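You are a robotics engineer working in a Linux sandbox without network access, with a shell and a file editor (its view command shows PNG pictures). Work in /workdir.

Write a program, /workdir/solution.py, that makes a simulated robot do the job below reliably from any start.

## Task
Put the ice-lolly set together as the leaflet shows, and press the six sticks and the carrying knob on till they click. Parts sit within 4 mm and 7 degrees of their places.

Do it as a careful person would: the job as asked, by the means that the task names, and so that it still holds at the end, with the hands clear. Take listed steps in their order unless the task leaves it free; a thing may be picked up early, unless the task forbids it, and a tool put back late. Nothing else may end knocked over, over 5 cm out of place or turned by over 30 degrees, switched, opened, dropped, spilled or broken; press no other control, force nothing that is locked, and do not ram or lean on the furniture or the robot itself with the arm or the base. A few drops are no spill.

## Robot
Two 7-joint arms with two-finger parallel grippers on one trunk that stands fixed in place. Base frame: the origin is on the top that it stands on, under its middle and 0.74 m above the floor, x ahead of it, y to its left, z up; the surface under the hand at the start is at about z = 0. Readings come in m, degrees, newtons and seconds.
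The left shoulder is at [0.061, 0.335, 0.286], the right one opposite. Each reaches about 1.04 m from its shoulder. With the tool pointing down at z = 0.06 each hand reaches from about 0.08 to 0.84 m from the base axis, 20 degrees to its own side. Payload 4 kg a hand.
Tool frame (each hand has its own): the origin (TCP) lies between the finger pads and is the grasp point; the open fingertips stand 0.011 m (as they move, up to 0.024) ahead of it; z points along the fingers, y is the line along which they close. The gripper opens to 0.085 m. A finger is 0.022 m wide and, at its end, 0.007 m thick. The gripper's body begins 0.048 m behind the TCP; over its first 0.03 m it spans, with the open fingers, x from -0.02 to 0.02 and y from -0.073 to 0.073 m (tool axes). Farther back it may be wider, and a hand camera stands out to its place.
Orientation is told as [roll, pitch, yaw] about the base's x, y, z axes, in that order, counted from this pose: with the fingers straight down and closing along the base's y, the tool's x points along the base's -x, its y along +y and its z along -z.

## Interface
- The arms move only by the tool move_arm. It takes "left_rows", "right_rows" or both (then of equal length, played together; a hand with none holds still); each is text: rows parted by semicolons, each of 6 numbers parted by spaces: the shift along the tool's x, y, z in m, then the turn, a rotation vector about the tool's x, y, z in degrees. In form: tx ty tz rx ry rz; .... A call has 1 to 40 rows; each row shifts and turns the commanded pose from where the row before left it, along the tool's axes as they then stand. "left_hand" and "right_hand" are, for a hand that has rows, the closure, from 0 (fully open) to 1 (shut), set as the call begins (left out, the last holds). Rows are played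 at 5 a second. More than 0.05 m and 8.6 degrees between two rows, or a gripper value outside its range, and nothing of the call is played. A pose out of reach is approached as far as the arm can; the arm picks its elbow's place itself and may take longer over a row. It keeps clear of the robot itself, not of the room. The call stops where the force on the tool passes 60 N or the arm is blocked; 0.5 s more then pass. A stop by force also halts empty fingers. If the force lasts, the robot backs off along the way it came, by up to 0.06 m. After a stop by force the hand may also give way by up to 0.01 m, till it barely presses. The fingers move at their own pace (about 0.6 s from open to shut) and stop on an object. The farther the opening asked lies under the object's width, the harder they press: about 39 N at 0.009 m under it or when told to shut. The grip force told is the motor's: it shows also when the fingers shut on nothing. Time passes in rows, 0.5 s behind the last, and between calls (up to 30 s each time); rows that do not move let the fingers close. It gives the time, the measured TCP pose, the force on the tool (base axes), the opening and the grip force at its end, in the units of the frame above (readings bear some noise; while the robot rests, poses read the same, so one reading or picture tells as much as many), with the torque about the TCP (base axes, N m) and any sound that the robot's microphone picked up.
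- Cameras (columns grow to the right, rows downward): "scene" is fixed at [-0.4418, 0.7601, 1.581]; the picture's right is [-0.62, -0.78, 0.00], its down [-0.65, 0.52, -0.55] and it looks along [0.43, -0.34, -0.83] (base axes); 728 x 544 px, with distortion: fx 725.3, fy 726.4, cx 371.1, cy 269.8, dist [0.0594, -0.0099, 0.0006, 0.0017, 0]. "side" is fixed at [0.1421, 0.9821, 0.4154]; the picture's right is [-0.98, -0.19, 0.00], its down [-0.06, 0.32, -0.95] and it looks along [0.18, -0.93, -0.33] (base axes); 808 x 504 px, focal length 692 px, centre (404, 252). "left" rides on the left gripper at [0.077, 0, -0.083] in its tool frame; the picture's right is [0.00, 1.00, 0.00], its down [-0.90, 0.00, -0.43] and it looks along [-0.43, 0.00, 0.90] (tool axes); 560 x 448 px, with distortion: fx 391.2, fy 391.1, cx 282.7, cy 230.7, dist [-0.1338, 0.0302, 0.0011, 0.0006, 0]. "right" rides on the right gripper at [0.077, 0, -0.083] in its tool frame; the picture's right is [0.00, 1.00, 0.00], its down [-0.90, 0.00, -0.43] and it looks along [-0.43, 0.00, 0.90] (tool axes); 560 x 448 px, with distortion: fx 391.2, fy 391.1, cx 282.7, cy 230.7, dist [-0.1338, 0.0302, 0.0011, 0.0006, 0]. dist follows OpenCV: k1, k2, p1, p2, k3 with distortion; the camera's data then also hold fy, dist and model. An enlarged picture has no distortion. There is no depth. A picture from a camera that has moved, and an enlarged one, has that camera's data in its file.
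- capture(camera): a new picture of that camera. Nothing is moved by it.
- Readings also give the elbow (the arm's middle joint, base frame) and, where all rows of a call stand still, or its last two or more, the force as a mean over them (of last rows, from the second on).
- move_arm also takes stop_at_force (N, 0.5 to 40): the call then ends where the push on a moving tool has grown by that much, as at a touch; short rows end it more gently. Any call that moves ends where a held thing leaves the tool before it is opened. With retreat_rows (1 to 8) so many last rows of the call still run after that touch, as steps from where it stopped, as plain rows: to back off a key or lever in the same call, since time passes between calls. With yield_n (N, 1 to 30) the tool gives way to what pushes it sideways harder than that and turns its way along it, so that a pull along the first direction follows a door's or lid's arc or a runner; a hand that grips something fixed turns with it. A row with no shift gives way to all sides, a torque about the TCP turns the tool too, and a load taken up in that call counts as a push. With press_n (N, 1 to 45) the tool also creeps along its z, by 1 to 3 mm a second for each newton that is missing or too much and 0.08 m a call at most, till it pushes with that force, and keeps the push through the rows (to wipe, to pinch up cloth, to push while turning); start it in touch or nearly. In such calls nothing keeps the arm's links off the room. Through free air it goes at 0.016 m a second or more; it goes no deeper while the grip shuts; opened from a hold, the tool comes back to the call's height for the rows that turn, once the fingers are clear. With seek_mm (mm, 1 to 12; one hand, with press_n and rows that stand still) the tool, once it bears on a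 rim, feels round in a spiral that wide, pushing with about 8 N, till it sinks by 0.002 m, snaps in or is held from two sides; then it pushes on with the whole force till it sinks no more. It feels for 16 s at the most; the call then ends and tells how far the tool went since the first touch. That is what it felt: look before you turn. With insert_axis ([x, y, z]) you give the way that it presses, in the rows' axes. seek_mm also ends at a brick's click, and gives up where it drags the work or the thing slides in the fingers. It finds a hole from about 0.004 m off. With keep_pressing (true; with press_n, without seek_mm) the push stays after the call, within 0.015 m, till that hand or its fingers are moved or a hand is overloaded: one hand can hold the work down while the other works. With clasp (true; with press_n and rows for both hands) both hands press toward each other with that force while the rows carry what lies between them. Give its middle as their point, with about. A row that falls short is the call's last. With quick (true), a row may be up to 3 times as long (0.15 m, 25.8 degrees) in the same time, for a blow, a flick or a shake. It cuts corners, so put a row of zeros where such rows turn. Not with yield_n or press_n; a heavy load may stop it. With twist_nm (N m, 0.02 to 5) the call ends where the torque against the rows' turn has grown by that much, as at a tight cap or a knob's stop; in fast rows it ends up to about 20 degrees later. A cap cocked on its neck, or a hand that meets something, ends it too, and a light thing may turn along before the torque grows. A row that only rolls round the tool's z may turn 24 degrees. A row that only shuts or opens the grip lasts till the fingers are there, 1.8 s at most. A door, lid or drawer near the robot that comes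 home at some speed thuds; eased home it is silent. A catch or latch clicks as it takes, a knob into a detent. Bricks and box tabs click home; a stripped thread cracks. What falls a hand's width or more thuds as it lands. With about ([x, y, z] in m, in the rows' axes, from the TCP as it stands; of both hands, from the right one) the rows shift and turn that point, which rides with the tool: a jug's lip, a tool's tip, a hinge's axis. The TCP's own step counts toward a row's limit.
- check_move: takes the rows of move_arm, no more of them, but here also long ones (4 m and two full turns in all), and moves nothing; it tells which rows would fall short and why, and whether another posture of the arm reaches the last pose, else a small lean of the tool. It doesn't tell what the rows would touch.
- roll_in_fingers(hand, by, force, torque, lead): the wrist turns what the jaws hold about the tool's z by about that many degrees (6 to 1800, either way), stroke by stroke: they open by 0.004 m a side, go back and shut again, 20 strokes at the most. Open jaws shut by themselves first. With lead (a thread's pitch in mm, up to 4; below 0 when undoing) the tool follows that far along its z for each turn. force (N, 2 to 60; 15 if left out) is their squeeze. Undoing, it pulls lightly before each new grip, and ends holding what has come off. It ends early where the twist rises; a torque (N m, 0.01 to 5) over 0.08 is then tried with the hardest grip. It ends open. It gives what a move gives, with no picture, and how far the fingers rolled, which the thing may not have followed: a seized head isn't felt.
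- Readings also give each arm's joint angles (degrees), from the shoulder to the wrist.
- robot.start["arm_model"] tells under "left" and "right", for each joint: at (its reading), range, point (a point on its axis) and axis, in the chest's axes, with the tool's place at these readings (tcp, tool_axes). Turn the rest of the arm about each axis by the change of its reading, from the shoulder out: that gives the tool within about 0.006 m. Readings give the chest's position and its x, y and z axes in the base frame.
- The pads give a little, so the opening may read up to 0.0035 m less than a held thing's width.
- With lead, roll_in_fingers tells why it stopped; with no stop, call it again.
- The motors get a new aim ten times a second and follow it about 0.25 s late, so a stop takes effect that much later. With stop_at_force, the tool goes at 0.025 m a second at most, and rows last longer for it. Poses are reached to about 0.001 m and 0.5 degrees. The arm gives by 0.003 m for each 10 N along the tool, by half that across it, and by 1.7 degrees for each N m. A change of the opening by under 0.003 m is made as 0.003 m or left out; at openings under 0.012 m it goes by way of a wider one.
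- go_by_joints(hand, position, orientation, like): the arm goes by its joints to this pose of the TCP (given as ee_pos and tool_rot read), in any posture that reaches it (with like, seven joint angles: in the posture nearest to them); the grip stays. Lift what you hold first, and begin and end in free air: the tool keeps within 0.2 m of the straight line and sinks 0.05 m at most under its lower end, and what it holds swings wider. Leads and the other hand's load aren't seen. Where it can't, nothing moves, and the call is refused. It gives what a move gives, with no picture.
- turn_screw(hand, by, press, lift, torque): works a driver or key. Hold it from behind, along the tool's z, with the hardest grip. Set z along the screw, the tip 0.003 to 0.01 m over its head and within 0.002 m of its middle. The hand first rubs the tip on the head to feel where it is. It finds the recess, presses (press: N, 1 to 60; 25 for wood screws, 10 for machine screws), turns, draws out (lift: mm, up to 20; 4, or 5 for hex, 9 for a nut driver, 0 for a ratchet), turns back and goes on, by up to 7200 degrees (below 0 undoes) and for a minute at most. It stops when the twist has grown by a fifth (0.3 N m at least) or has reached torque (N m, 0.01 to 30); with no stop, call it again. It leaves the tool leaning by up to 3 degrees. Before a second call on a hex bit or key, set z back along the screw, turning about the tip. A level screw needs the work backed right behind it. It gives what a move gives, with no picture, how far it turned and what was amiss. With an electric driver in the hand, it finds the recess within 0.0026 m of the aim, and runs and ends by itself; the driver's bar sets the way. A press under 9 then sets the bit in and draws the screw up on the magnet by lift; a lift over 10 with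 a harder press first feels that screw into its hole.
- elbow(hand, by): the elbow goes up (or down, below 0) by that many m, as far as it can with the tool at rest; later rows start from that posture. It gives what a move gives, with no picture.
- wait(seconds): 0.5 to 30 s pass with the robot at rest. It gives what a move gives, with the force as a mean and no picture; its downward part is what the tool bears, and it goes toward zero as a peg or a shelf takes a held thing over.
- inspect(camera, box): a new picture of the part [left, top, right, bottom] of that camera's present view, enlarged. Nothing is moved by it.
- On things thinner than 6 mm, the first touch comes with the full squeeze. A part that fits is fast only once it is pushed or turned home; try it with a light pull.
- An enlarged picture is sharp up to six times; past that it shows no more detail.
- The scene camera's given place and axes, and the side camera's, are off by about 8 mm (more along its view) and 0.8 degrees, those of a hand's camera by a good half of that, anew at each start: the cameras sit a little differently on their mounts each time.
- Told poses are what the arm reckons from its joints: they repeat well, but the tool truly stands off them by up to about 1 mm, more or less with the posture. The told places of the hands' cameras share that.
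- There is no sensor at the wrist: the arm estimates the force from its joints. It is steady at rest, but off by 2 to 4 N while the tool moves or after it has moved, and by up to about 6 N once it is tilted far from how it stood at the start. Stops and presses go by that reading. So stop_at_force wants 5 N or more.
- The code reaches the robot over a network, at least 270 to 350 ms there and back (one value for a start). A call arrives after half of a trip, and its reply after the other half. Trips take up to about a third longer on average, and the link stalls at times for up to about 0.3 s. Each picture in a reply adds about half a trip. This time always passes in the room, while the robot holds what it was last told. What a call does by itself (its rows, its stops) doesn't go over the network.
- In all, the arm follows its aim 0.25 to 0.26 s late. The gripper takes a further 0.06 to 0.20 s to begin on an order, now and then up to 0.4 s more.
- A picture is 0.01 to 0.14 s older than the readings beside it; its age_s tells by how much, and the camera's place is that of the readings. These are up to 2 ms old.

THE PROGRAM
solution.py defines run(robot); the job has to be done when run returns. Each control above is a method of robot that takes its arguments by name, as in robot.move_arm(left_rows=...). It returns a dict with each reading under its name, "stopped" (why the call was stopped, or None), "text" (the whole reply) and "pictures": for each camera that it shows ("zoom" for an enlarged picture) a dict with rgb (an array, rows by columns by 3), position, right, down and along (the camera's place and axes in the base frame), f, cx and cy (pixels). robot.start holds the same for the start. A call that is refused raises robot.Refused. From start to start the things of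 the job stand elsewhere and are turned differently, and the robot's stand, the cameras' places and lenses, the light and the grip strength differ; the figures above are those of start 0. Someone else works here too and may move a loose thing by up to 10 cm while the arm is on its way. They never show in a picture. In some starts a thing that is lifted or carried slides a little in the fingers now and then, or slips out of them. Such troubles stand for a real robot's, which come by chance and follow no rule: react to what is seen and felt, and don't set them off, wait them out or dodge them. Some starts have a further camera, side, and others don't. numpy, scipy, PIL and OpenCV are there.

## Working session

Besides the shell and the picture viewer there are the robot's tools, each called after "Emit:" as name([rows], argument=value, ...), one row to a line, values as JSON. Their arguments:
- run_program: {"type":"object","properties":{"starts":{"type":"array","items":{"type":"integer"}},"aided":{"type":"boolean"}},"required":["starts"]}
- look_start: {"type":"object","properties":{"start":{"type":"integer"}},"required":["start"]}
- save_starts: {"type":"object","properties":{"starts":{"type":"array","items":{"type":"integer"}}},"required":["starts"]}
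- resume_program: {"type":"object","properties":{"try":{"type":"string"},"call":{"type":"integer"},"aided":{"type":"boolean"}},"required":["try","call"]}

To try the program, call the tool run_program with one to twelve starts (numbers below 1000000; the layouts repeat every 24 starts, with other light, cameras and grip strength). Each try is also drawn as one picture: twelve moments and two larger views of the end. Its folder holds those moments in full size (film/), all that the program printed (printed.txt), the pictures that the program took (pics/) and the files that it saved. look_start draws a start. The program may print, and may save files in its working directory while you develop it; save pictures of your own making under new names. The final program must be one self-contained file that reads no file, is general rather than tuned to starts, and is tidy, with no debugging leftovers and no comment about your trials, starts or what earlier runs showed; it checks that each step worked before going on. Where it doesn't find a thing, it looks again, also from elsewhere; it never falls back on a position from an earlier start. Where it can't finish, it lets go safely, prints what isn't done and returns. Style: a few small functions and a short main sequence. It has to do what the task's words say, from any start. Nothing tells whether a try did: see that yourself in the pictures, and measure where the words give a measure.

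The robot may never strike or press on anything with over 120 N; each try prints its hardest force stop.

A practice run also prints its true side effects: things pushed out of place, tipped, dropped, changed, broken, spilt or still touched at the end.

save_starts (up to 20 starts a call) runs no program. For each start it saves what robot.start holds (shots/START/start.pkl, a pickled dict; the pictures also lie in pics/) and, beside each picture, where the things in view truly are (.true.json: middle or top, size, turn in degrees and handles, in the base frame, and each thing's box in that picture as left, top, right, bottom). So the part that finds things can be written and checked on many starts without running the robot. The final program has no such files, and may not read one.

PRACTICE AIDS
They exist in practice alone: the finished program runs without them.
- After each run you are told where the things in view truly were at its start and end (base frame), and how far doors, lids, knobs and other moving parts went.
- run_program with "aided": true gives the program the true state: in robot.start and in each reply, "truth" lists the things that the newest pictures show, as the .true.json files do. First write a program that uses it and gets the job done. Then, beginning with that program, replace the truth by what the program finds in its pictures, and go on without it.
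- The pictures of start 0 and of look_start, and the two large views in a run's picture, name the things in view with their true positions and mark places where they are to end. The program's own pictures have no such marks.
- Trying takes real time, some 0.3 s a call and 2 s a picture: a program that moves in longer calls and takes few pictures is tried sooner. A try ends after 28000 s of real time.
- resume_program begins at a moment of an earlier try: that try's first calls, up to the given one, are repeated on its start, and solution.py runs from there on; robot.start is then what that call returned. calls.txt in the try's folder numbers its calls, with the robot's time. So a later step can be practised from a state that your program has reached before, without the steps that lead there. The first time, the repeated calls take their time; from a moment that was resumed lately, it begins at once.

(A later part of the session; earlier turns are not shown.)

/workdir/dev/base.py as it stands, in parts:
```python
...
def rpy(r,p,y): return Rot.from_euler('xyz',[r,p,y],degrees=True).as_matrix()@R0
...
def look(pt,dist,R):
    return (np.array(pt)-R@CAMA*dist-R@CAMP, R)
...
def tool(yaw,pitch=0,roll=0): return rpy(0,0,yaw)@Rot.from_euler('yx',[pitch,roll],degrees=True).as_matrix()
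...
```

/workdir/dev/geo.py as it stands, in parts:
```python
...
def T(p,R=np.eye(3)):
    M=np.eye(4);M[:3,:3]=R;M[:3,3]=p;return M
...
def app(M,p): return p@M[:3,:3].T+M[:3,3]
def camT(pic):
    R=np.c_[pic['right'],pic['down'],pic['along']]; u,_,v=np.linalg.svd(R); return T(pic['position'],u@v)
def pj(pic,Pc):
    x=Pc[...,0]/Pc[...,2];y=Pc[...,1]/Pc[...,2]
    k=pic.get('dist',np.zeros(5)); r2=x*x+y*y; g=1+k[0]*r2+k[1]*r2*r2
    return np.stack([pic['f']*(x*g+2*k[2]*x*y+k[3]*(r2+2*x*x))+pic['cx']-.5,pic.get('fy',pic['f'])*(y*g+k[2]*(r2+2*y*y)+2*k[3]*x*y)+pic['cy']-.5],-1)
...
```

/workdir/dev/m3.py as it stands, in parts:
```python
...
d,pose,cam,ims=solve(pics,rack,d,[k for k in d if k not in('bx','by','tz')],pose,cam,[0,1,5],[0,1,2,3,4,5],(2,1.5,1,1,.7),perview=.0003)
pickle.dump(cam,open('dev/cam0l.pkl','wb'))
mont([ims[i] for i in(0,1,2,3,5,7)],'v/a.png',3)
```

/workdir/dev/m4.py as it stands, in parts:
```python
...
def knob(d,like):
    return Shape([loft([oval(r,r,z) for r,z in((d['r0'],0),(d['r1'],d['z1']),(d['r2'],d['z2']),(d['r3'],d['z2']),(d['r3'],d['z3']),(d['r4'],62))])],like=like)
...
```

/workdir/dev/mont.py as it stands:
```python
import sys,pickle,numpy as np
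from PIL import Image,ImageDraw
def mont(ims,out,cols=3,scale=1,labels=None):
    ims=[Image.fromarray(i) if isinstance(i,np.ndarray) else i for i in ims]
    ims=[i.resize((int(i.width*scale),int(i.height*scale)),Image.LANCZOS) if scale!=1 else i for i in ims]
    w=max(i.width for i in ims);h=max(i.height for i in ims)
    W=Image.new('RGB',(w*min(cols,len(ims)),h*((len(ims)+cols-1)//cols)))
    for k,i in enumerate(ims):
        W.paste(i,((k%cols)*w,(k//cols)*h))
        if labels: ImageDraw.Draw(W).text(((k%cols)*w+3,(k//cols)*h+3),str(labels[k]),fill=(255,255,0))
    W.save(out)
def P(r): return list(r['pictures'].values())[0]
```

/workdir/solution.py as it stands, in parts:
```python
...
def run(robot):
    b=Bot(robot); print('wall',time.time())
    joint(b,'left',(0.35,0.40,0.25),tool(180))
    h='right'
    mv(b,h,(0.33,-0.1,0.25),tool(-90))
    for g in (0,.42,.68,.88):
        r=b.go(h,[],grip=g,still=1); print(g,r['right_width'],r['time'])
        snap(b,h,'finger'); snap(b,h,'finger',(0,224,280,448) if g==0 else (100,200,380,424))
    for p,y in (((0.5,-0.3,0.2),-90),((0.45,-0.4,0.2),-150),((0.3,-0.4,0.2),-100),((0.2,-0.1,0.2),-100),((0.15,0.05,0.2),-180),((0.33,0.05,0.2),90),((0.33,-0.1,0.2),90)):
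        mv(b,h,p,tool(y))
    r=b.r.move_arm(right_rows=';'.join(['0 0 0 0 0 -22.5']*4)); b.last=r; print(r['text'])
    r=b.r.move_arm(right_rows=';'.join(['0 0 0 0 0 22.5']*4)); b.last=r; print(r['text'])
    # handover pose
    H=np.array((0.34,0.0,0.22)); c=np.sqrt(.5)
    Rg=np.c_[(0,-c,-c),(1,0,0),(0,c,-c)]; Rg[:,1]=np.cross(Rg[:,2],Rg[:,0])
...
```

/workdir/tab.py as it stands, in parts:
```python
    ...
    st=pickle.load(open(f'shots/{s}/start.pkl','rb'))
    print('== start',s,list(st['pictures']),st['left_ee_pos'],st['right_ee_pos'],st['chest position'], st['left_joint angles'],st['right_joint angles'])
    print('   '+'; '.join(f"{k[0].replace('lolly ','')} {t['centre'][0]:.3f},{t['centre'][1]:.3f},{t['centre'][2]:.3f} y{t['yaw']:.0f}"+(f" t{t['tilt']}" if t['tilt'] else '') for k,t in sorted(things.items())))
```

View /workdir/start0/pics/000_scene.png

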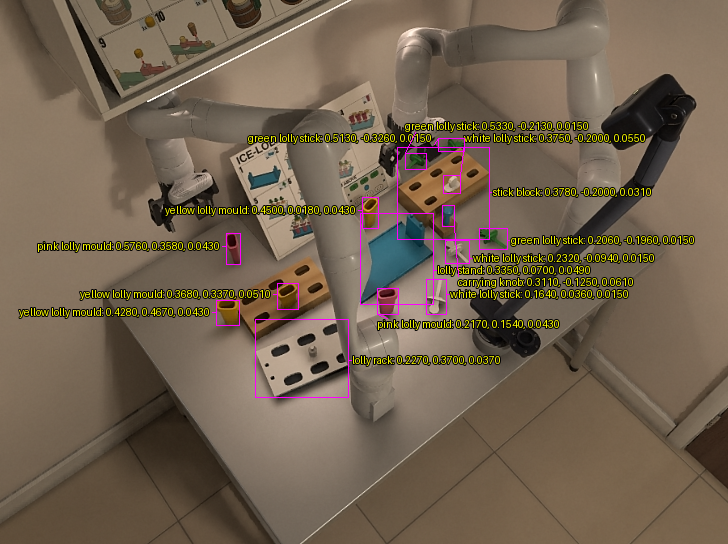

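View /workdir/start0/pics/000_right.png

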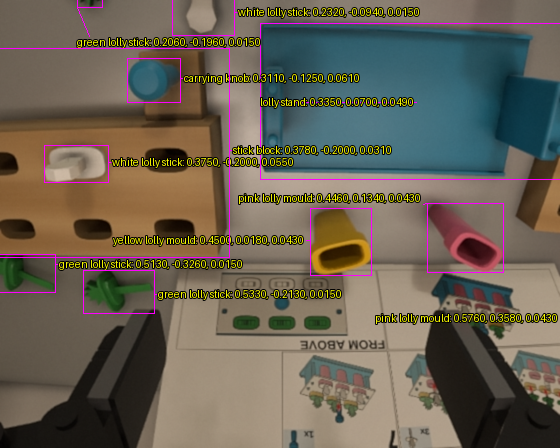

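```bash
cd /workdir; cat > dev/g1.py <<'E'
from geo import *
L=pickle.load(open('runs/007_start0/log.pkl','rb'))
cl=pickle.load(open('dev/cam0l.pkl','rb'))
ims=[]
for t,r in L:
    if t!='outline': continue
    st=r['state']; W=T(st['right_ee_pos'],rpy(*st['right_tool_rot'])); p=P(r); M=np.linalg.inv(camT(p)@cl)@W
    eye=np.linalg.inv(M)[:3,3]; ax=0 if abs(eye[1])>abs(eye[0]) else 1
    print(eye.round(3),st['right_width'])
    res=.00035
    a=np.arange(-.12,.12,res); z=np.arange(-.2,.04,res); A,Zz=np.meshgrid(a,z); Pp=np.zeros(A.shape+(3,)); Pp[...,ax]=A; Pp[...,2]=Zz
    uv=pj(p,app(M,Pp)).astype(np.float32); im=cv2.remap(p['rgb'],uv[...,0],uv[...,1],cv2.INTER_CUBIC)
    im=(255*(im/255)**.55).astype(np.uint8); o=im.copy()
    for g in range(-120,121,20):
        c=int((g/1000+.12)/res); cv2.line(o,(c,0),(c,999),(0,255,255),1); cv2.putText(im,str(g),(c,12),0,.4,(255,0,0))
    for g in range(-200,41,20):
        c=int((g/1000+.2)/res); cv2.line(o,(0,c),(999,c),(0,255,255),1); cv2.putText(im,str(g),(0,c),0,.4,(255,0,0))
    ims.append(cv2.addWeighted(im,.8,o,.2,0))
mont([ims[0],ims[1],ims[2],ims[3]],'v/a.png',2)
E
python3 dev/g1.py
```

```text
[-0.    -0.287 -0.138] 0.0491
[ 0.288  0.002 -0.139] 0.0853
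[ 0.288  0.002 -0.139] 0.0491
[ 0.288  0.002 -0.139] 0.0272
[ 0.288  0.002 -0.139] 0.0
```

View /workdir/v/a.png

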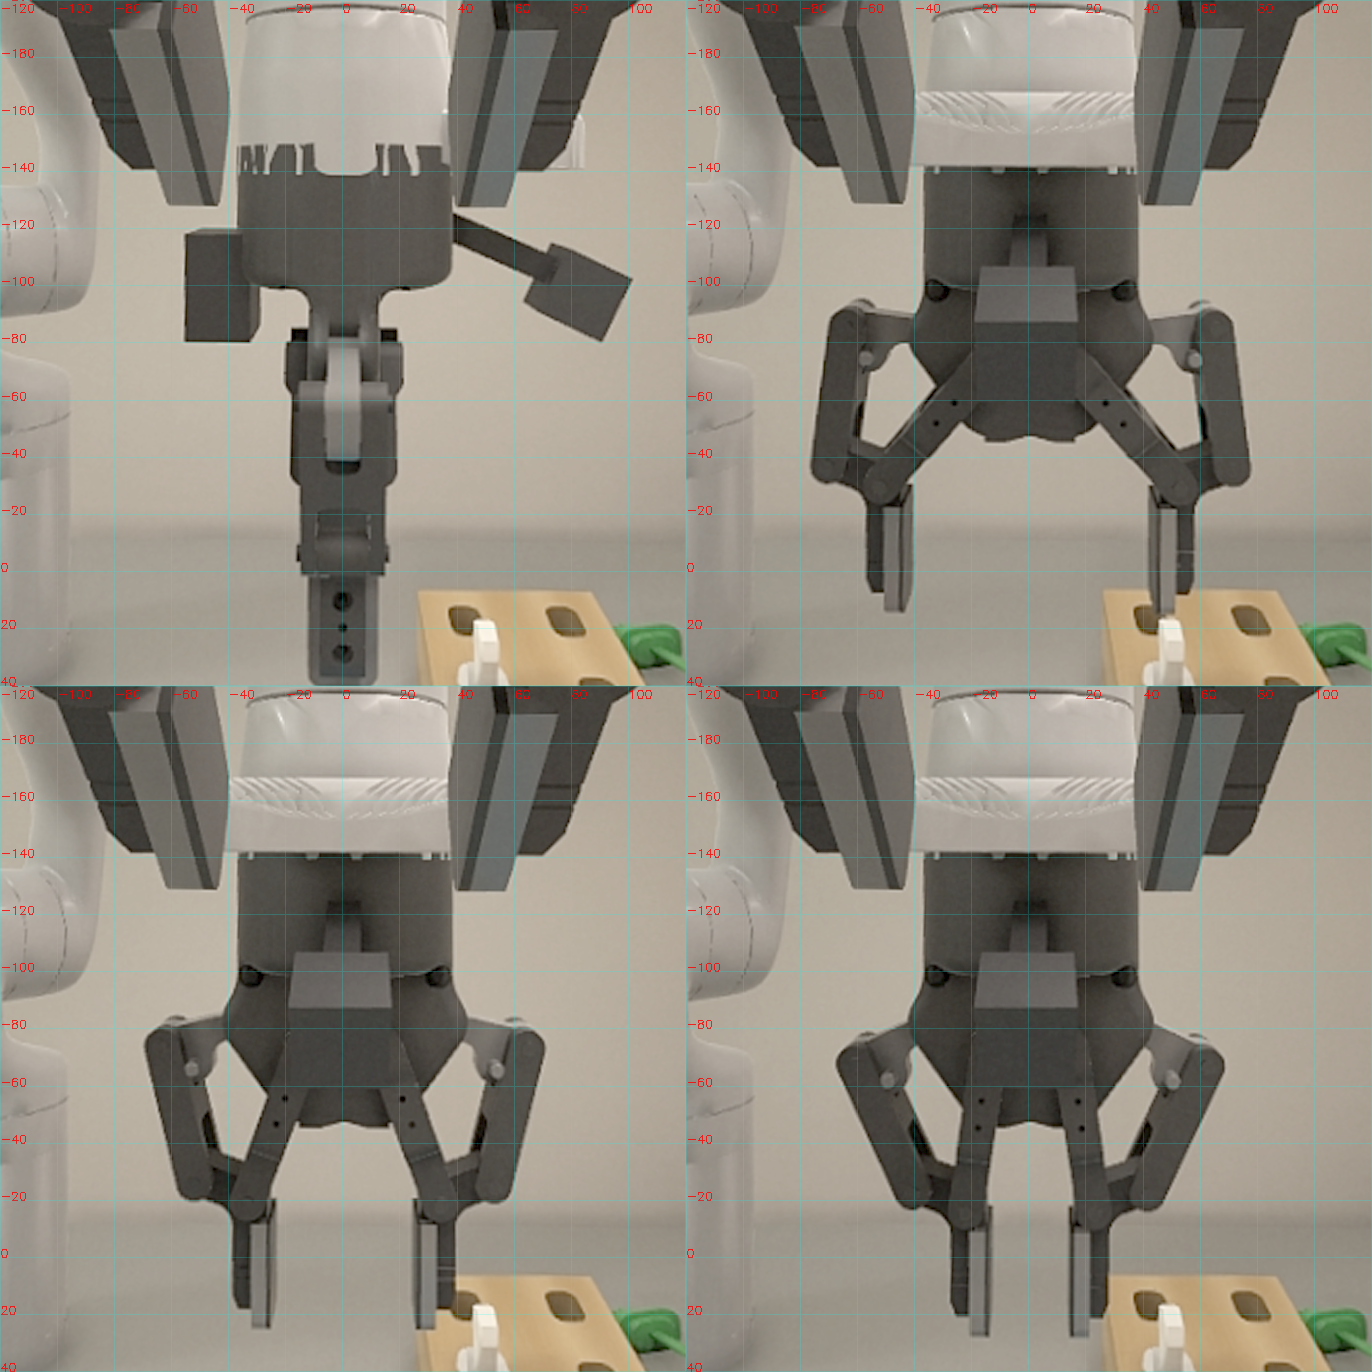

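```bash
cd /workdir; python3 - <<'E'
import pickle,json,glob
for s in range(24):
    st=pickle.load(open(f'shots/{s}/start.pkl','rb'))
    r=lambda k,m=1:[int(round(v*m)) for v in st[k]]
    print(s,'L',r('left_ee_pos',1000),r('left_tool_rot'),r('left_joint angles'),r('left_elbow',100),'R',r('right_ee_pos',1000),r('right_joint angles'),r('chest position',1000))
print(json.load(open('shots/0/pics/000_scene.true.json'))['things'][:3] if glob.glob('shots/0/pics/000_scene.true.json') else glob.glob('shots/0/pics/*'))
E
```

```text
0 L [525, 454, 319] [0, 0, 0] [14, 28, 50, 75, -22, 86, -146] [26, 29, 65] R [375, -26, 283] [41, 19, -4, 88, 1, 73, 135] [0, 0, 286]
1 L [420, 344, 324] [0, 0, 0] [-129, -44, -71, 94, -42, 100, -124] [24, 9, 58] R [448, -102, 285] [10, 24, -30, 84, 12, 75, 139] [0, 0, 286]
2 L [434, 327, 287] [0, 0, 0] [-53, 36, -88, 97, 36, 83, 141] [19, 53, 63] R [442, -126, 277] [2, 23, -37, 88, 14, 74, 138] [0, 0, 286]
3 L [398, 371, 351] [0, 0, 0] [105, -29, 79, 96, 28, 90, 153] [12, 52, 66] R [459, -34, 259] [29, 28, -11, 79, 6, 74, 139] [0, 0, 286]
4 L [422, 181, 299] [0, 0, 0] [-4, 15, -33, 93, 9, 74, 149] [17, 34, 69] R [414, -202, 331] [-31, 22, -72, 90, 21, 83, 138] [0, 0, 286]
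5 L [400, 227, 346] [0, 0, 0] [-41, 34, -97, 91, 34, 92, 124] [23, 49, 64] R [364, -95, 349] [22, 11, -19, 87, 4, 82, 139] [0, 0, 286]
6 L [385, 252, 348] [0, 0, 0] [-32, 6, -50, 94, 5, 81, 161] [9, 36, 70] R [373, -49, 325] [33, 16, -12, 85, 3, 80, 135] [0, 0, 286]
7 L [509, 343, 280] [0, 0, 0] [38, 29, 63, 88, -26, 79, -153] [23, 21, 65] R [451, -90, 305] [12, 24, -30, 80, 12, 79, 138] [0, 0, 286]
8 L [434, 453, 299] [0, 0, 0] [12, 14, 39, 95, -9, 75, -152] [16, 31, 69] R [376, -5, 337] [46, 20, 1, 77, 0, 84, 135] [0, 0, 286]
9 L [453, 368, 293] [0, 0, 0] [121, -46, 81, 96, 45, 92, 138] [22, 58, 58] R [456, -54, 270] [25, 27, -16, 80, 7, 74, 139] [0, 0, 286]
10 L [425, 177, 275] [0, 0, 0] [0, 16, -30, 96, 8, 70, 148] [18, 34, 69] R [423, -181, 352] [-19, 19, -58, 85, 16, 85, 142] [0, 0, 286]
11 L [528, 411, 268] [0, 0, 0] [27, 34, 62, 84, -30, 80, -143] [28, 23, 63] R [445, -116, 282] [5, 23, -35, 86, 14, 75, 138] [0, 0, 286]
12 L [474, 584, 261] [0, 0, 0] [-15, 27, 26, 82, -12, 74, -138] [25, 39, 66] R [374, 37, 326] [50, 24, 2, 72, -1, 84, 131] [0, 0, 286]
13 L [422, 341, 270] [0, 0, 0] [-57, 35, -87, 101, 36, 79, 143] [18, 53, 63] R [537, -85, 288] [12, 35, -29, 65, 16, 84, 142] [0, 0, 286]
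14 L [483, 316, 302] [0, 0, 0] [-42, 34, -76, 87, 33, 84, 146] [22, 49, 64] R [451, -90, 258] [12, 26, -30, 86, 13, 71, 137] [0, 0, 286]
15 L [475, 409, 279] [0, 0, 0] [30, 24, 59, 93, -21, 76, -147] [21, 25, 67] R [376, 6, 289] [44, 22, -3, 82, 1, 76, 132] [0, 0, 286]
16 L [396, 234, 337] [0, 0, 0] [128, -24, 88, 97, 24, 85, 137] [17, 45, 67] R [445, -116, 311] [6, 22, -35, 83, 12, 79, 140] [0, 0, 286]
17 L [460, 291, 259] [0, 0, 0] [-42, 34, -76, 96, 34, 77, 140] [23, 49, 64] R [535, -93, 262] [11, 35, -29, 70, 16, 79, 142] [0, 0, 286]
18 L [426, 460, 350] [0, 0, 0] [16, 12, 45, 88, -9, 84, -150] [15, 31, 70] R [376, -21, 329] [42, 18, -4, 80, 1, 81, 135] [0, 0, 286]
19 L [432, 380, 250] [0, 0, 0] [46, 24, 74, 105, -24, 70, -144] [19, 21, 67] R [445, -118, 270] [5, 24, -35, 88, 14, 72, 138] [0, 0, 286]
20 L [404, 451, 314] [0, 0, 0] [5, 8, 29, 97, -4, 76, -156] [12, 33, 70] R [377, 8, 315] [46, 21, -1, 78, 0, 80, 133] [0, 0, 286]
21 L [402, 223, 353] [0, 0, 0] [-39, 35, -97, 90, 35, 94, 123] [23, 49, 63] R [445, -118, 327] [4, 22, -36, 80, 13, 82, 139] [0, 0, 286]
22 L [410, 208, 269] [0, 0, 0] [-32, 28, -75, 100, 28, 74, 131] [22, 44, 66] R [444, -121, 282] [3, 23, -37, 87, 14, 74, 138] [0, 0, 286]
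23 L [557, 407, 260] [0, 0, 0] [26, 40, 66, 79, -36, 84, -142] [31, 22, 61] R [441, -126, 305] [3, 21, -36, 85, 13, 78, 140] [0, 0, 286]
[{'name': 'lolly stand', 'centre': [0.335, 0.07, 0.049], 'size': [0.24, 0.13, 0.098], 'yaw': -90.0, 'tilt': 0, 'foot_top_z': [0.0, 0.098], 'box': [360, 213, 433, 304]}, {'name': 'lolly rack', 'centre': [0.227, 0.37, 0.037], 'size': [0.24, 0.124, 0.038], 'yaw': -104.0, 'tilt': 0, 'foot_top_z': [0.018, 0.056], 'box': [255, 319, 348, 397]}, {'name': 'pink lolly mould', 'centre': [0.446, 0.134, 0.043], 'size': [0.049, 0.027, 0.086], 'yaw': 64.0, 'tilt': 0, 'foot_top_z': [0.0, 0.086]}]
```

```bash
mkdir -p /workdir/src; cd /workdir/src; cat > a_geometry.py <<'E'
"""Put the ice-lolly set together: rack on the stand, six moulds, six sticks, carrying knob.

Lengths are in mm and angles in degrees; a pose is a 4 x 4 matrix. Things are found by fitting
their outlines to the hand cameras' pictures. A part that lies on its side is picked up with one
hand and passed to the other, which can then set it in upright.
"""
from functools import cached_property, lru_cache
from itertools import product

import cv2
import numpy as np
from numpy.linalg import inv, norm
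from scipy.spatial import ConvexHull
from scipy.spatial.transform import Rotation


class Setback(Exception):
    """A step did not work out; it may be tried again after a fresh look."""


# ---------------------------------------------------------------- poses and shapes

def frame(x=0, y=0, z=0, roll=0, pitch=0, yaw=0):
    pose = np.eye(4)
    pose[:3, :3] = Rotation.from_euler('xyz', [roll, pitch, yaw], degrees=True).as_matrix()
    pose[:3, 3] = x, y, z
    return pose


def motion(step):
    """The pose for a shift and a rotation vector."""
    pose = frame(*step[:3])
    pose[:3, :3] = Rotation.from_rotvec(step[3:], degrees=True).as_matrix()
    return pose


def step_between(start, end):
    """The shift and the rotation vector from one pose to another, in the axes of the first."""
    change = inv(start) @ end
    return np.r_[change[:3, 3], Rotation.from_matrix(change[:3, :3]).as_rotvec(degrees=True)]


def apply(pose, points):
    return np.asarray(points) @ pose[:3, :3].T + pose[:3, 3]


def unit(vectors):
    return vectors / (norm(vectors, axis=-1, keepdims=True) + 1e-12)


def oval(a, b, z, at=(0, 0), power=3.5, count=24):
    angles = np.arange(count) * 2 * np.pi / count
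    cos, sin = np.cos(angles), np.sin(angles)
    scale = (abs(cos) ** power + abs(sin) ** power) ** (-1 / power)
    return np.c_[at[0] + a * cos * scale, at[1] + b * sin * scale, np.full(count, z)]


def circle(radius, z, at=(0, 0), count=20):
    return oval(radius, radius, z, at, 2, count)


def loft(rings, solid=True):
    """Edges (two ends, two face normals) and convex pieces of the skin over a row of rings."""
    rings = np.array(rings, float)
    ahead = np.roll(rings, -1, 1)
    faces = unit(np.cross(ahead[1:] - rings[:-1], rings[1:] - ahead[:-1]))
    axis = unit(np.cross(rings[0], ahead[0]).sum(0))
    lid = np.broadcast_to(axis, rings[:1].shape)
    skin = np.concatenate([-lid, faces, lid])
    around = np.stack([rings, ahead, skin[:-1], skin[1:]], 2)
    along = np.stack([rings[:-1], rings[1:], faces, np.roll(faces, 1, 1)], 2)
    pieces = [rings[i:i + 2].reshape(-1, 3) for i in range(len(rings) - 1)
              if solid and (rings[i + 1] - rings[i]).mean(0) @ axis > 0.1]
    return np.concatenate([around, along]).reshape(-1, 4, 3), pieces


def box(xs, ys, zs):
    (x0, x1), (y0, y1) = sorted(xs), sorted(ys)
    return loft([[(x0, y0, z), (x1, y0, z), (x1, y1, z), (x0, y1, z)] for z in sorted(zs)])


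def prism(outline, half, pose=np.eye(4)):
    """A plate of half that thickness along y, with an anticlockwise outline in x and z."""
    return loft([apply(pose, [(x, y, z) for x, z in outline]) for y in (half, -half)])


def hole(ring):
    """The rim of an opening in a level face."""
    edges = loft([ring - [0, 0, 1], ring], solid=False)[0][len(ring):2 * len(ring)]
    edges[:, 2] *= -1
    return edges, []


class Shape:
    """Points along a body's edges, and the convex pieces that fill it."""

    def __init__(self, parts, spacing=2.0):
        edges = np.concatenate([edges for edges, _ in parts])
        counts = np.maximum(1, np.round(norm(edges[:, 1] - edges[:, 0], axis=1) / spacing)).astype(int)
        share = np.concatenate([(np.arange(count) + 0.5) / count for count in counts])[:, None]
        start, end, self.face, self.other_face = np.repeat(edges, counts, 0).transpose(1, 0, 2)
        self.points, self.tangents = start + share * (end - start), unit(end - start)
        self.sharp = (self.face * self.other_face).sum(1) < 0.85
        self.pieces = [piece for _, pieces in parts for piece in pieces]
        hulls = [np.unique(ConvexHull(piece).equations.round(4), axis=0) for piece in self.pieces]
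        self.planes = np.concatenate(hulls)
        self.first_planes = np.cumsum([0] + [len(hull) for hull in hulls[:-1]])
        corners = np.concatenate(self.pieces)
        self.centre = (corners.min(0) + corners.max(0)) / 2
        self.radius = norm(corners - self.centre, axis=1).max()
        self.probes = self.points[np.unique((self.points / 4).round(), axis=0, return_index=True)[1]]

    def distance(self, points):
        heights = points @ self.planes[:, :3].T + self.planes[:, 3]
        return np.maximum.reduceat(heights, self.first_planes, 1).min(1)

    def hides(self, points, eye, margin):
        """Which lines of sight run through the shape, grown by the margin."""
        depth = margin - points @ self.planes[:, :3].T - self.planes[:, 3]
        slope = (eye - points) @ self.planes[:, :3].T + 1e-9
        enter = np.maximum.reduceat(np.where(slope < 0, depth / slope, 0), self.first_planes, 1)
        leave = np.minimum.reduceat(np.where(slope > 0, depth / slope, 1), self.first_planes, 1)
        return (np.maximum(enter, 0) < np.minimum(leave, 1)).any(1)

    def outline(self, eye, most=400):
        """Indices of the edge points that show from there."""
        sight = eye - self.points
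        front, other_front = (sight * self.face).sum(1) > 0, (sight * self.other_face).sum(1) > 0
        index = np.flatnonzero((front != other_front) | (front & self.sharp))
        index = index[::1 + len(index) // most]
        return index[~self.hides(self.points[index], eye, -0.15)]


class Body:
    """A shape at a pose; the things of the job also have a kind."""

    def __init__(self, shape, pose=np.eye(4), kind=None):
        self.shape, self.pose, self.kind = shape, pose, kind

    @property
    def centre(self):
        return apply(self.pose, self.shape.centre)

    def at(self, pose):
        return Body(self.shape, pose, self.kind)

    def distance(self, points):
        return self.shape.distance(apply(inv(self.pose), points))

    def gap(self, other):
        return min(a.distance(apply(b.pose, b.shape.probes)).min() for a, b in ((self, other), (other, self)))


def clearance(bodies, obstacles, enough):
    """The least gap between two groups of bodies, but no more than enough."""
    for body, obstacle in product(bodies, obstacles):
        small, large = sorted((body, obstacle), key=lambda each: each.shape.radius)
        if large.distance(small.centre[None])[0] - small.shape.radius < enough:
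            enough = min(enough, body.gap(obstacle))
    return enough


E
cat > c_arm.py <<'E'
# ---------------------------------------------------------------- arms

UPPER_ARM, FOREARM, WRIST = 420.8, 314.4, 309.5
FULL_OPENING = 85.3
TOOL_DOWN = np.diag([-1.0, 1, -1, 1])
CAMERA_IN_TOOL = frame(77, 0, -83, pitch=-25.5) @ frame(yaw=90)
JOINT_SIGNS = {'left': [-1, 1, 1, 1, 1, 1, 1], 'right': [1, 1, -1, 1, -1, 1, -1]}
JOINT_LOW, JOINT_HIGH = [-100, -60, -1, 15, -95, 18, -160], [100, 110, 1, 141, 95, 112, 160]
LIMBS = [Shape([loft([circle(50, z, count=8) for z in (-45, length + 45)])], 25) for length in (UPPER_ARM, FOREARM)]
WRIST_SHAPE = Shape([loft([circle(r, z, count=8) for r, z in ((49, -355), (49, -200), (40, -140), (40, -95))]),
                     box((30, 84), (-42, 42), (-170, -140)), box((-56, -30), (-24, 24), (-119, -80)),
                     prism([(38, -126), (74, -115), (100, -102), (90, -80), (62, -94), (38, -114)], 14)], 8)


def fingertip(opening):
    """How far the fingertips stand ahead of the TCP."""
    return np.sqrt(57.5 ** 2 - (opening / 2 - 5.5) ** 2) - 33


@lru_cache(None)
def finger_shape(opening):
    tip, half = fingertip(opening), opening / 2
    link = [(8, -92), (62 + half / 4, -92), (66 + half / 4, -75), (half + 33, tip - 42), (half + 15, tip - 34),
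            (half, tip - 37), (8, -48)]
    parts = [box((-15, 15), (-9, 9), (-92, -48))]
    for side in (1, -1):
        parts += [box((-11, 11), (side * half, side * (half + 7)), (tip - 38, tip)),
                  box((-9, 9), (side * (half + 7), side * (half + 14)), (tip - 37, tip - 6)),
                  prism(link, 19, frame(yaw=90 * side))]
    return Shape(parts, 4)


def pointing(start, end):
    """A pose at start whose z axis runs to end."""
    x, y, z = end - start
    return frame(*start, pitch=np.degrees(np.arctan2(np.hypot(x, y), z)), yaw=np.degrees(np.arctan2(y, x)))


def straight(start, end, stride=48, turn=8.3):
    """Poses along a straight line, near enough to each other to be rows."""
    step = step_between(start, end)
    count = int(max(norm(step[:3]) / stride, norm(step[3:]) / turn)) + 1
    return [start @ motion(step * (i + 1) / count) for i in range(count)]


class Arm:
    """One arm with its gripper and camera. All its moves keep the elbow up and the wrist bent."""

    def __init__(self, cell, side):
        self.cell, self.side = cell, side
        self.outward = 1 if side == 'left' else -1
        self.shoulder = np.array([60, 330 * self.outward, 285.7])
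        self.home = frame(330, 410 * self.outward, 270, yaw=180) @ TOOL_DOWN
        self.camera_error = np.eye(4)
        self.held = None  # the part in the fingers, with its pose in the tool's frame

    def read(self, name):
        return np.array(self.cell.reply[f'{self.side}_{name}'], float)

    @property
    def pose(self):
        return frame(*self.read('ee_pos') * 1000, *self.read('tool_rot')) @ TOOL_DOWN

    @property
    def opening(self):
        return float(self.read('width')) * 1000

    def joints_for(self, pose):
        """The joint angles that put the tool there, whether or not they are in range."""
        x, y, z = apply(pose, (0, 0, -WRIST)) - self.shoulder
        span = np.clip(norm([x, y, z]), UPPER_ARM - FOREARM + 1, UPPER_ARM + FOREARM - 1)
        bend = np.arccos((span ** 2 - UPPER_ARM ** 2 - FOREARM ** 2) / (2 * UPPER_ARM * FOREARM))
        lean = np.arctan2(np.hypot(x, y), z) - np.arcsin(FOREARM * np.sin(bend) / span)
        swing, lean, bend = np.degrees([np.arctan2(y, x), lean, bend])
        wrist = inv(frame(pitch=lean + bend, yaw=swing)) @ pose @ frame(yaw=180)
        return np.r_[swing, lean, 0, bend, Rotation.from_matrix(wrist[:3, :3]).as_euler('ZYZ', degrees=True)]

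    def links_at(self, joints):
        """The poses of the upper arm, the forearm and the tool."""
        upper = frame(*self.shoulder, pitch=joints[1], yaw=joints[0])
        fore = upper @ frame(z=UPPER_ARM, pitch=joints[3])
        hand = fore @ frame(z=FOREARM, pitch=joints[5], yaw=joints[4])
        return upper, fore, hand @ frame(z=WRIST, yaw=joints[6] + 180)

    def reaches(self, *poses):
        return all(np.all((JOINT_LOW < joints) & (joints < JOINT_HIGH)) for joints in map(self.joints_for, poses))

    def bodies(self, pose=None, opening=None):
        """The arm's bodies as they stand, or as they would with the tool at that pose."""
        if pose is None:
            pose, elbow = self.pose, self.read('elbow') * 1000
        else:
            elbow = self.links_at(self.joints_for(pose))[1][:3, 3]
        return [Body(finger_shape(round(self.opening if opening is None else opening)), pose),
                Body(WRIST_SHAPE, pose), Body(LIMBS[0], pointing(self.shoulder, elbow)),
                Body(LIMBS[1], pointing(elbow, apply(pose, (0, 0, -WRIST))))]

    def load(self, pose=None):
        """The held part, if any, where it is with the tool at that pose."""
        return [self.held.at((self.pose if pose is None else pose) @ self.held.pose)] if self.held else []

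    def play(self, poses, opening=None, **options):
        """Take the tool through these poses; gives the reply."""
        rows = [step_between(a, b) / [1000, 1000, 1000, 1, 1, 1] for a, b in zip([self.pose] + poses, poses)]
        if opening is not None:
            options[f'{self.side}_hand'] = float(np.clip((FULL_OPENING - opening) / 86, 0, 1))
        for first in range(0, len(rows), 40):
            options[f'{self.side}_rows'] = ';'.join(' '.join(f'{value:.5f}' for value in row)
                                                    for row in rows[first:first + 40])
            if self.cell.call('move_arm', **options)['stopped']:
                break
        return self.cell.reply

    def follow(self, poses, opening=None):
        """A move through free air."""
        stopped = self.play(poses, opening)['stopped']
        if stopped:
            raise Setback(f'the {self.side} arm was stopped: {stopped}')

    def slide(self, goal, opening=None, stride=30):
        self.follow(straight(self.pose, goal, stride), opening)

    def sweep(self, stops):
        """Poses through the stops, with the joints turning evenly between them."""
        path = []
        for start, end in zip(stops, stops[1:]):
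            first, last = self.joints_for(start), self.joints_for(end)
            for count in range(len(straight(start, end)), 200):
                leg = [self.links_at(joints)[2] for joints in np.linspace(first, last, count + 1)]
                if all(len(straight(a, b)) == 1 for a, b in zip(leg, leg[1:])):
                    break
            path += leg[1:] if norm(last - first) > 0.01 else []
        return path

    def travel(self, goal, opening=None):
        """Go to a pose by the lowest way that keeps clear of everything."""
        start, obstacles = self.pose, self.cell.obstacles(self)
        wide = max(self.opening, opening or 0)

        def room(pose):
            return clearance(self.bodies(pose, wide) + self.load(pose), obstacles, 25)

        def raised(pose, height):
            return frame(z=max(0, height - pose[2, 3])) @ pose

        ends, best = (room(start), room(goal)), (-np.inf, None)
        for height, via in product((0, 170, 220, 260, 300), ([], [self.home])):
            stops = [start, raised(start, height), *via, raised(goal, height), goal]
            if not self.reaches(*(stop for stop in stops[1:-1] if not np.allclose(stop, start))):
                continue
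            path = self.sweep(stops)
            spare = min([room(pose) - min(22, *(end - 2 + norm(pose[:3, 3] - at[:3, 3]) / 8
                                                for end, at in zip(ends, (start, goal))))
                         for pose in path] + [0])
            best = max(best, (spare, path), key=lambda option: option[0])
            if spare == 0:
                break
        if best[0] < -15:
            raise Setback(f'the {self.side} arm has no clear way')
        self.follow(best[1] + [goal], opening)

    def go_home(self):
        if norm(step_between(self.pose, self.home)) > 5:
            self.travel(self.home)

    def reset_posture(self):
        """Go home by the joints, which undoes any twist that the arm has taken on."""
        rotation = Rotation.from_matrix((self.home @ TOOL_DOWN)[:3, :3])
        self.cell.call('go_by_joints', hand=self.side, position=(self.home[:3, 3] / 1000).tolist(),
                       orientation=rotation.as_euler('xyz', degrees=True).tolist(),
                       like=(self.joints_for(self.home) * JOINT_SIGNS[self.side]).tolist())

    def capture(self):
        return View(self.cell.robot.capture(camera=self.side)['pictures'][self.side], self)


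E
cd ..; python3 - <<'E'
src=open('src/a_geometry.py').read()+open('src/c_arm.py').read()
exec(src)
import pickle
st=pickle.load(open('shots/0/start.pkl','rb'))
class C: reply=st
for s in('left','right'):
    a=Arm(C,s); q=a.joints_for(a.pose); print(q.round(1)*JOINT_SIGNS[s],a.read('joint angles'),abs(a.links_at(q)[2]-a.pose).max(), a.joints_for(a.home).round())
    p=st['pictures'][s]; print((inv(a.pose)[:3,:3]@np.c_[p['right'],p['down'],p['along']]).round(3), apply(inv(a.pose),np.array(p['position'])*1000)); print(CAMERA_IN_TOOL.round(3))
print(p.keys())
import time;t=time.time(); b=a.bodies(); print(time.time()-t, [len(x.shape.probes) for x in b]);t=time.time(); print(clearance(b,Arm(C,'left').bodies(),500),time.time()-t)
E
```

```text
[ -15.    23.7    0.    74.2   -0.    82.  -164.9] [  14.4   28.4   50.    75.4  -21.5   85.7 -146.3] 1.1368683772161603e-13 [ 17.  -1.   0. 115.   0.  66.  17.]
[[ 0.001 -0.903 -0.43 ]
 [ 1.     0.001 -0.   ]
 [ 0.001 -0.43   0.903]] [ 76.5564749    0.36613255 -82.7337422 ]
[[  0.     -0.903  -0.431  77.   ]
 [  1.      0.      0.      0.   ]
 [  0.     -0.431   0.903 -83.   ]
 [  0.      0.      0.      1.   ]]
[ 4.39e+01  1.89e+01 -0.00e+00  8.80e+01 -1.00e-01  7.30e+01  1.36e+02] [ 40.7  19.1  -4.2  87.8   1.3  73.  134.9] 1.7053025658242404e-13 [-17.  -1.   0. 115.  -0.  66. -17.]
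[[ 0.001 -0.903 -0.43 ]
 [ 1.     0.001  0.   ]
 [-0.    -0.43   0.903]] [ 76.79970849  -0.08952752 -82.80028237]
[[  0.     -0.903  -0.431  77.   ]
 [  1.      0.      0.      0.   ]
 [  0.     -0.431   0.903 -83.   ]
 [  0.      0.      0.      1.   ]]
dict_keys(['position', 'right', 'down', 'along', 'f', 'cx', 'cy', 'fy', 'dist', 'model', 'age_s', 'rgb'])
0.0027871131896972656 [574, 612, 192, 160]
202.10390620858848 0.0013496875762939453
```

```bash
cd /workdir; cat > dev/build.py <<'E'
import sys,glob,os
os.chdir('/workdir')
parts=[open(f).read() for f in sorted(glob.glob('src/[a-e]_*.py'))]
src=''.join(parts).rstrip()+'\n'
for extra in sys.argv[1:]: src+='\n\n'+open(extra).read()
open('solution.py','w').write(src); print(len(src.splitlines()),'lines')
E
cat > dev/t_survey.py <<'E'
import pickle,time
class View:
    def __init__(s,p,arm): s.p=p
class Cell:
    def __init__(s,robot):
        s.robot=robot; s.reply=robot.start; s.arms=[Arm(s,'left'),Arm(s,'right')]
        s.room=[Body(Shape([box((-100,700),(-600,700),(-50,100)),box((-150,75),(-60,60),(0,1000)),box((650,750),(-600,700),(0,1000)),box((-100,700),(-640,-540),(0,1000))],100))]
    def call(s,name,**k):
        s.reply=getattr(s.robot,name)(**k); return s.reply
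    def obstacles(s,arm): return s.room+[b for a in s.arms if a is not arm for b in a.bodies()]
def viewpoint(point,distance,yaw,tilt):
    return frame(*point,yaw=yaw)@TOOL_DOWN@frame(pitch=tilt)@frame(pitch=-25.5,z=0)@frame(z=-distance,yaw=90)@inv(CAMERA_IN_TOOL)
SURVEY={'left':[((480,420,0),180,20),((230,440,0),190,0),((200,190,0),150,0),((480,170,0),170,20)],
        'right':[((480,-330,0),180,20),((230,-350,0),180,0),((200,-90,0),210,0),((480,-80,0),190,20)]}
def run(robot):
    c=Cell(robot); log=[]; t0=time.time()
    def snap(a,tag):
        log.append(dict(tag=tag,side=a.side,pic=a.capture().p,reply={k:v for k,v in c.reply.items() if k!='pictures'}))
    L,R=c.arms
    L.reset_posture(); print('L',c.reply['stopped'],c.reply['time'],L.read('joint angles'))
    R.reset_posture(); print('R',c.reply['stopped'],c.reply['time'],R.read('joint angles'))
    for a in c.arms:
        err=[]
        def go(g):
            a.travel(g); err.append(np.r_[norm(step_between(g,a.pose)[:3]),norm(step_between(g,a.pose)[3:]),abs(a.read('joint angles')[[2,6]]-(a.joints_for(g)*JOINT_SIGNS[a.side])[[2,6]])])
        for p,yaw,tilt in SURVEY[a.side]:
            go(viewpoint(p,385,yaw,tilt)); snap(a,'survey')
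        s=np.array([315,50,40]); base=180-45*a.outward
        for off,d,yaw,tilt in (((0,0,0),310,base+45*a.outward,20),((0,0,0),300,base+100*a.outward,5),((30,0,0),310,base,-5),((0,0,0),300,base-55*a.outward,10)):
            go(viewpoint(s+off,d,yaw,tilt)); snap(a,'cal')
        go(a.home); print(a.side,np.max(err,0).round(2),c.reply['time'],round(time.time()-t0))
    pickle.dump(log,open('log.pkl','wb'))
E
python3 dev/build.py dev/t_survey.py; python3 - <<'E'
exec(open('/workdir/solution.py').read())
st=pickle.load(open('shots/0/start.pkl','rb'))
class R_: start=st
c=Cell(R_)
for a in c.arms:
    for p,yaw,tilt in SURVEY[a.side]:
        g=viewpoint(p,385,yaw,tilt); print(a.side,g[:3,3].round(),(g@CAMERA_IN_TOOL)[:3,3].round(),a.joints_for(g).round(),a.reaches(g),round(clearance(a.bodies(g),c.room,200)))
    s=np.array([315,50,40]); base=180-45*a.outward
    for off,d,yaw,tilt in (((0,0,0),310,base+45*a.outward,20),((0,0,0),300,base+100*a.outward,5),((30,0,0),310,base,-5),((0,0,0),300,base-55*a.outward,10)):
        g=viewpoint(s+off,d,yaw,tilt); print(a.side,g[:3,3].round(),(g@CAMERA_IN_TOOL)[:3,3].round(),a.joints_for(g).round(),a.reaches(g),round(clearance(a.bodies(g),c.room,200)))
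E
```

```text
370 lines
left [473. 420. 279.] [517. 420. 383.] [ 16.   5.   0. 111.  -8.  46.  21.] True 118
left [317. 455. 264.] [393. 469. 347.] [ 26.   0.   0. 115.   0.  65.  16.] True 141
left [277. 146. 264.] [344. 107. 347.] [-40.  -0.   0. 115.  -0.  65. -10.] True 105
left [473. 171. 279.] [516. 164. 383.] [-24.   7.   0. 108.   7.  46. -18.] True 117
left [301.  50. 244.] [345.  50. 349.] [-64.   6.   0. 116.  23.  51. -78.] True 40
left [335.  79. 232.] [375. 136. 321.] [ -46.   14.    0.  105.    6.   62. -104.] True 91
left [397.  -2. 231.] [456. -61. 307.] [-45.  29.   0.  82.   0.  74.   0.] True 94
left [312.  32. 234.] [301. -29. 329.] [-43.  12.   0. 108. -10.  55.  62.] True 103
right [ 473. -330.  279.] [ 517. -330.  383.] [  0.   3.   0. 112.  -0.  44.   0.] True 118
right [ 319. -350.  264.] [ 396. -350.  347.] [ -4.  -4.   0. 118.   0.  65.  -4.] True 113
right [277. -46. 264.] [344.  -7. 347.] [ 53.  10.   0. 104.   0.  66.  23.] True 79
right [473. -81. 279.] [516. -74. 383.] [ 37.  13.   0. 100. -12.  49.  33.] True 117
right [301.  50. 244.] [345.  50. 349.] [ 70.  18.   0. 101. -23.  56.  82.] True 23
right [335.  21. 232.] [375. -36. 321.] [ 55.  24.   0.  91.  -5.  67. 112.] True 70
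right [397. 102. 231.] [456. 161. 307.] [52. 40.  0. 63.  1. 82.  7.] True 76
right [312.  68. 234.] [301. 129. 329.] [ 53.  21.   0.  95.   9.  57. -51.] True 73
```

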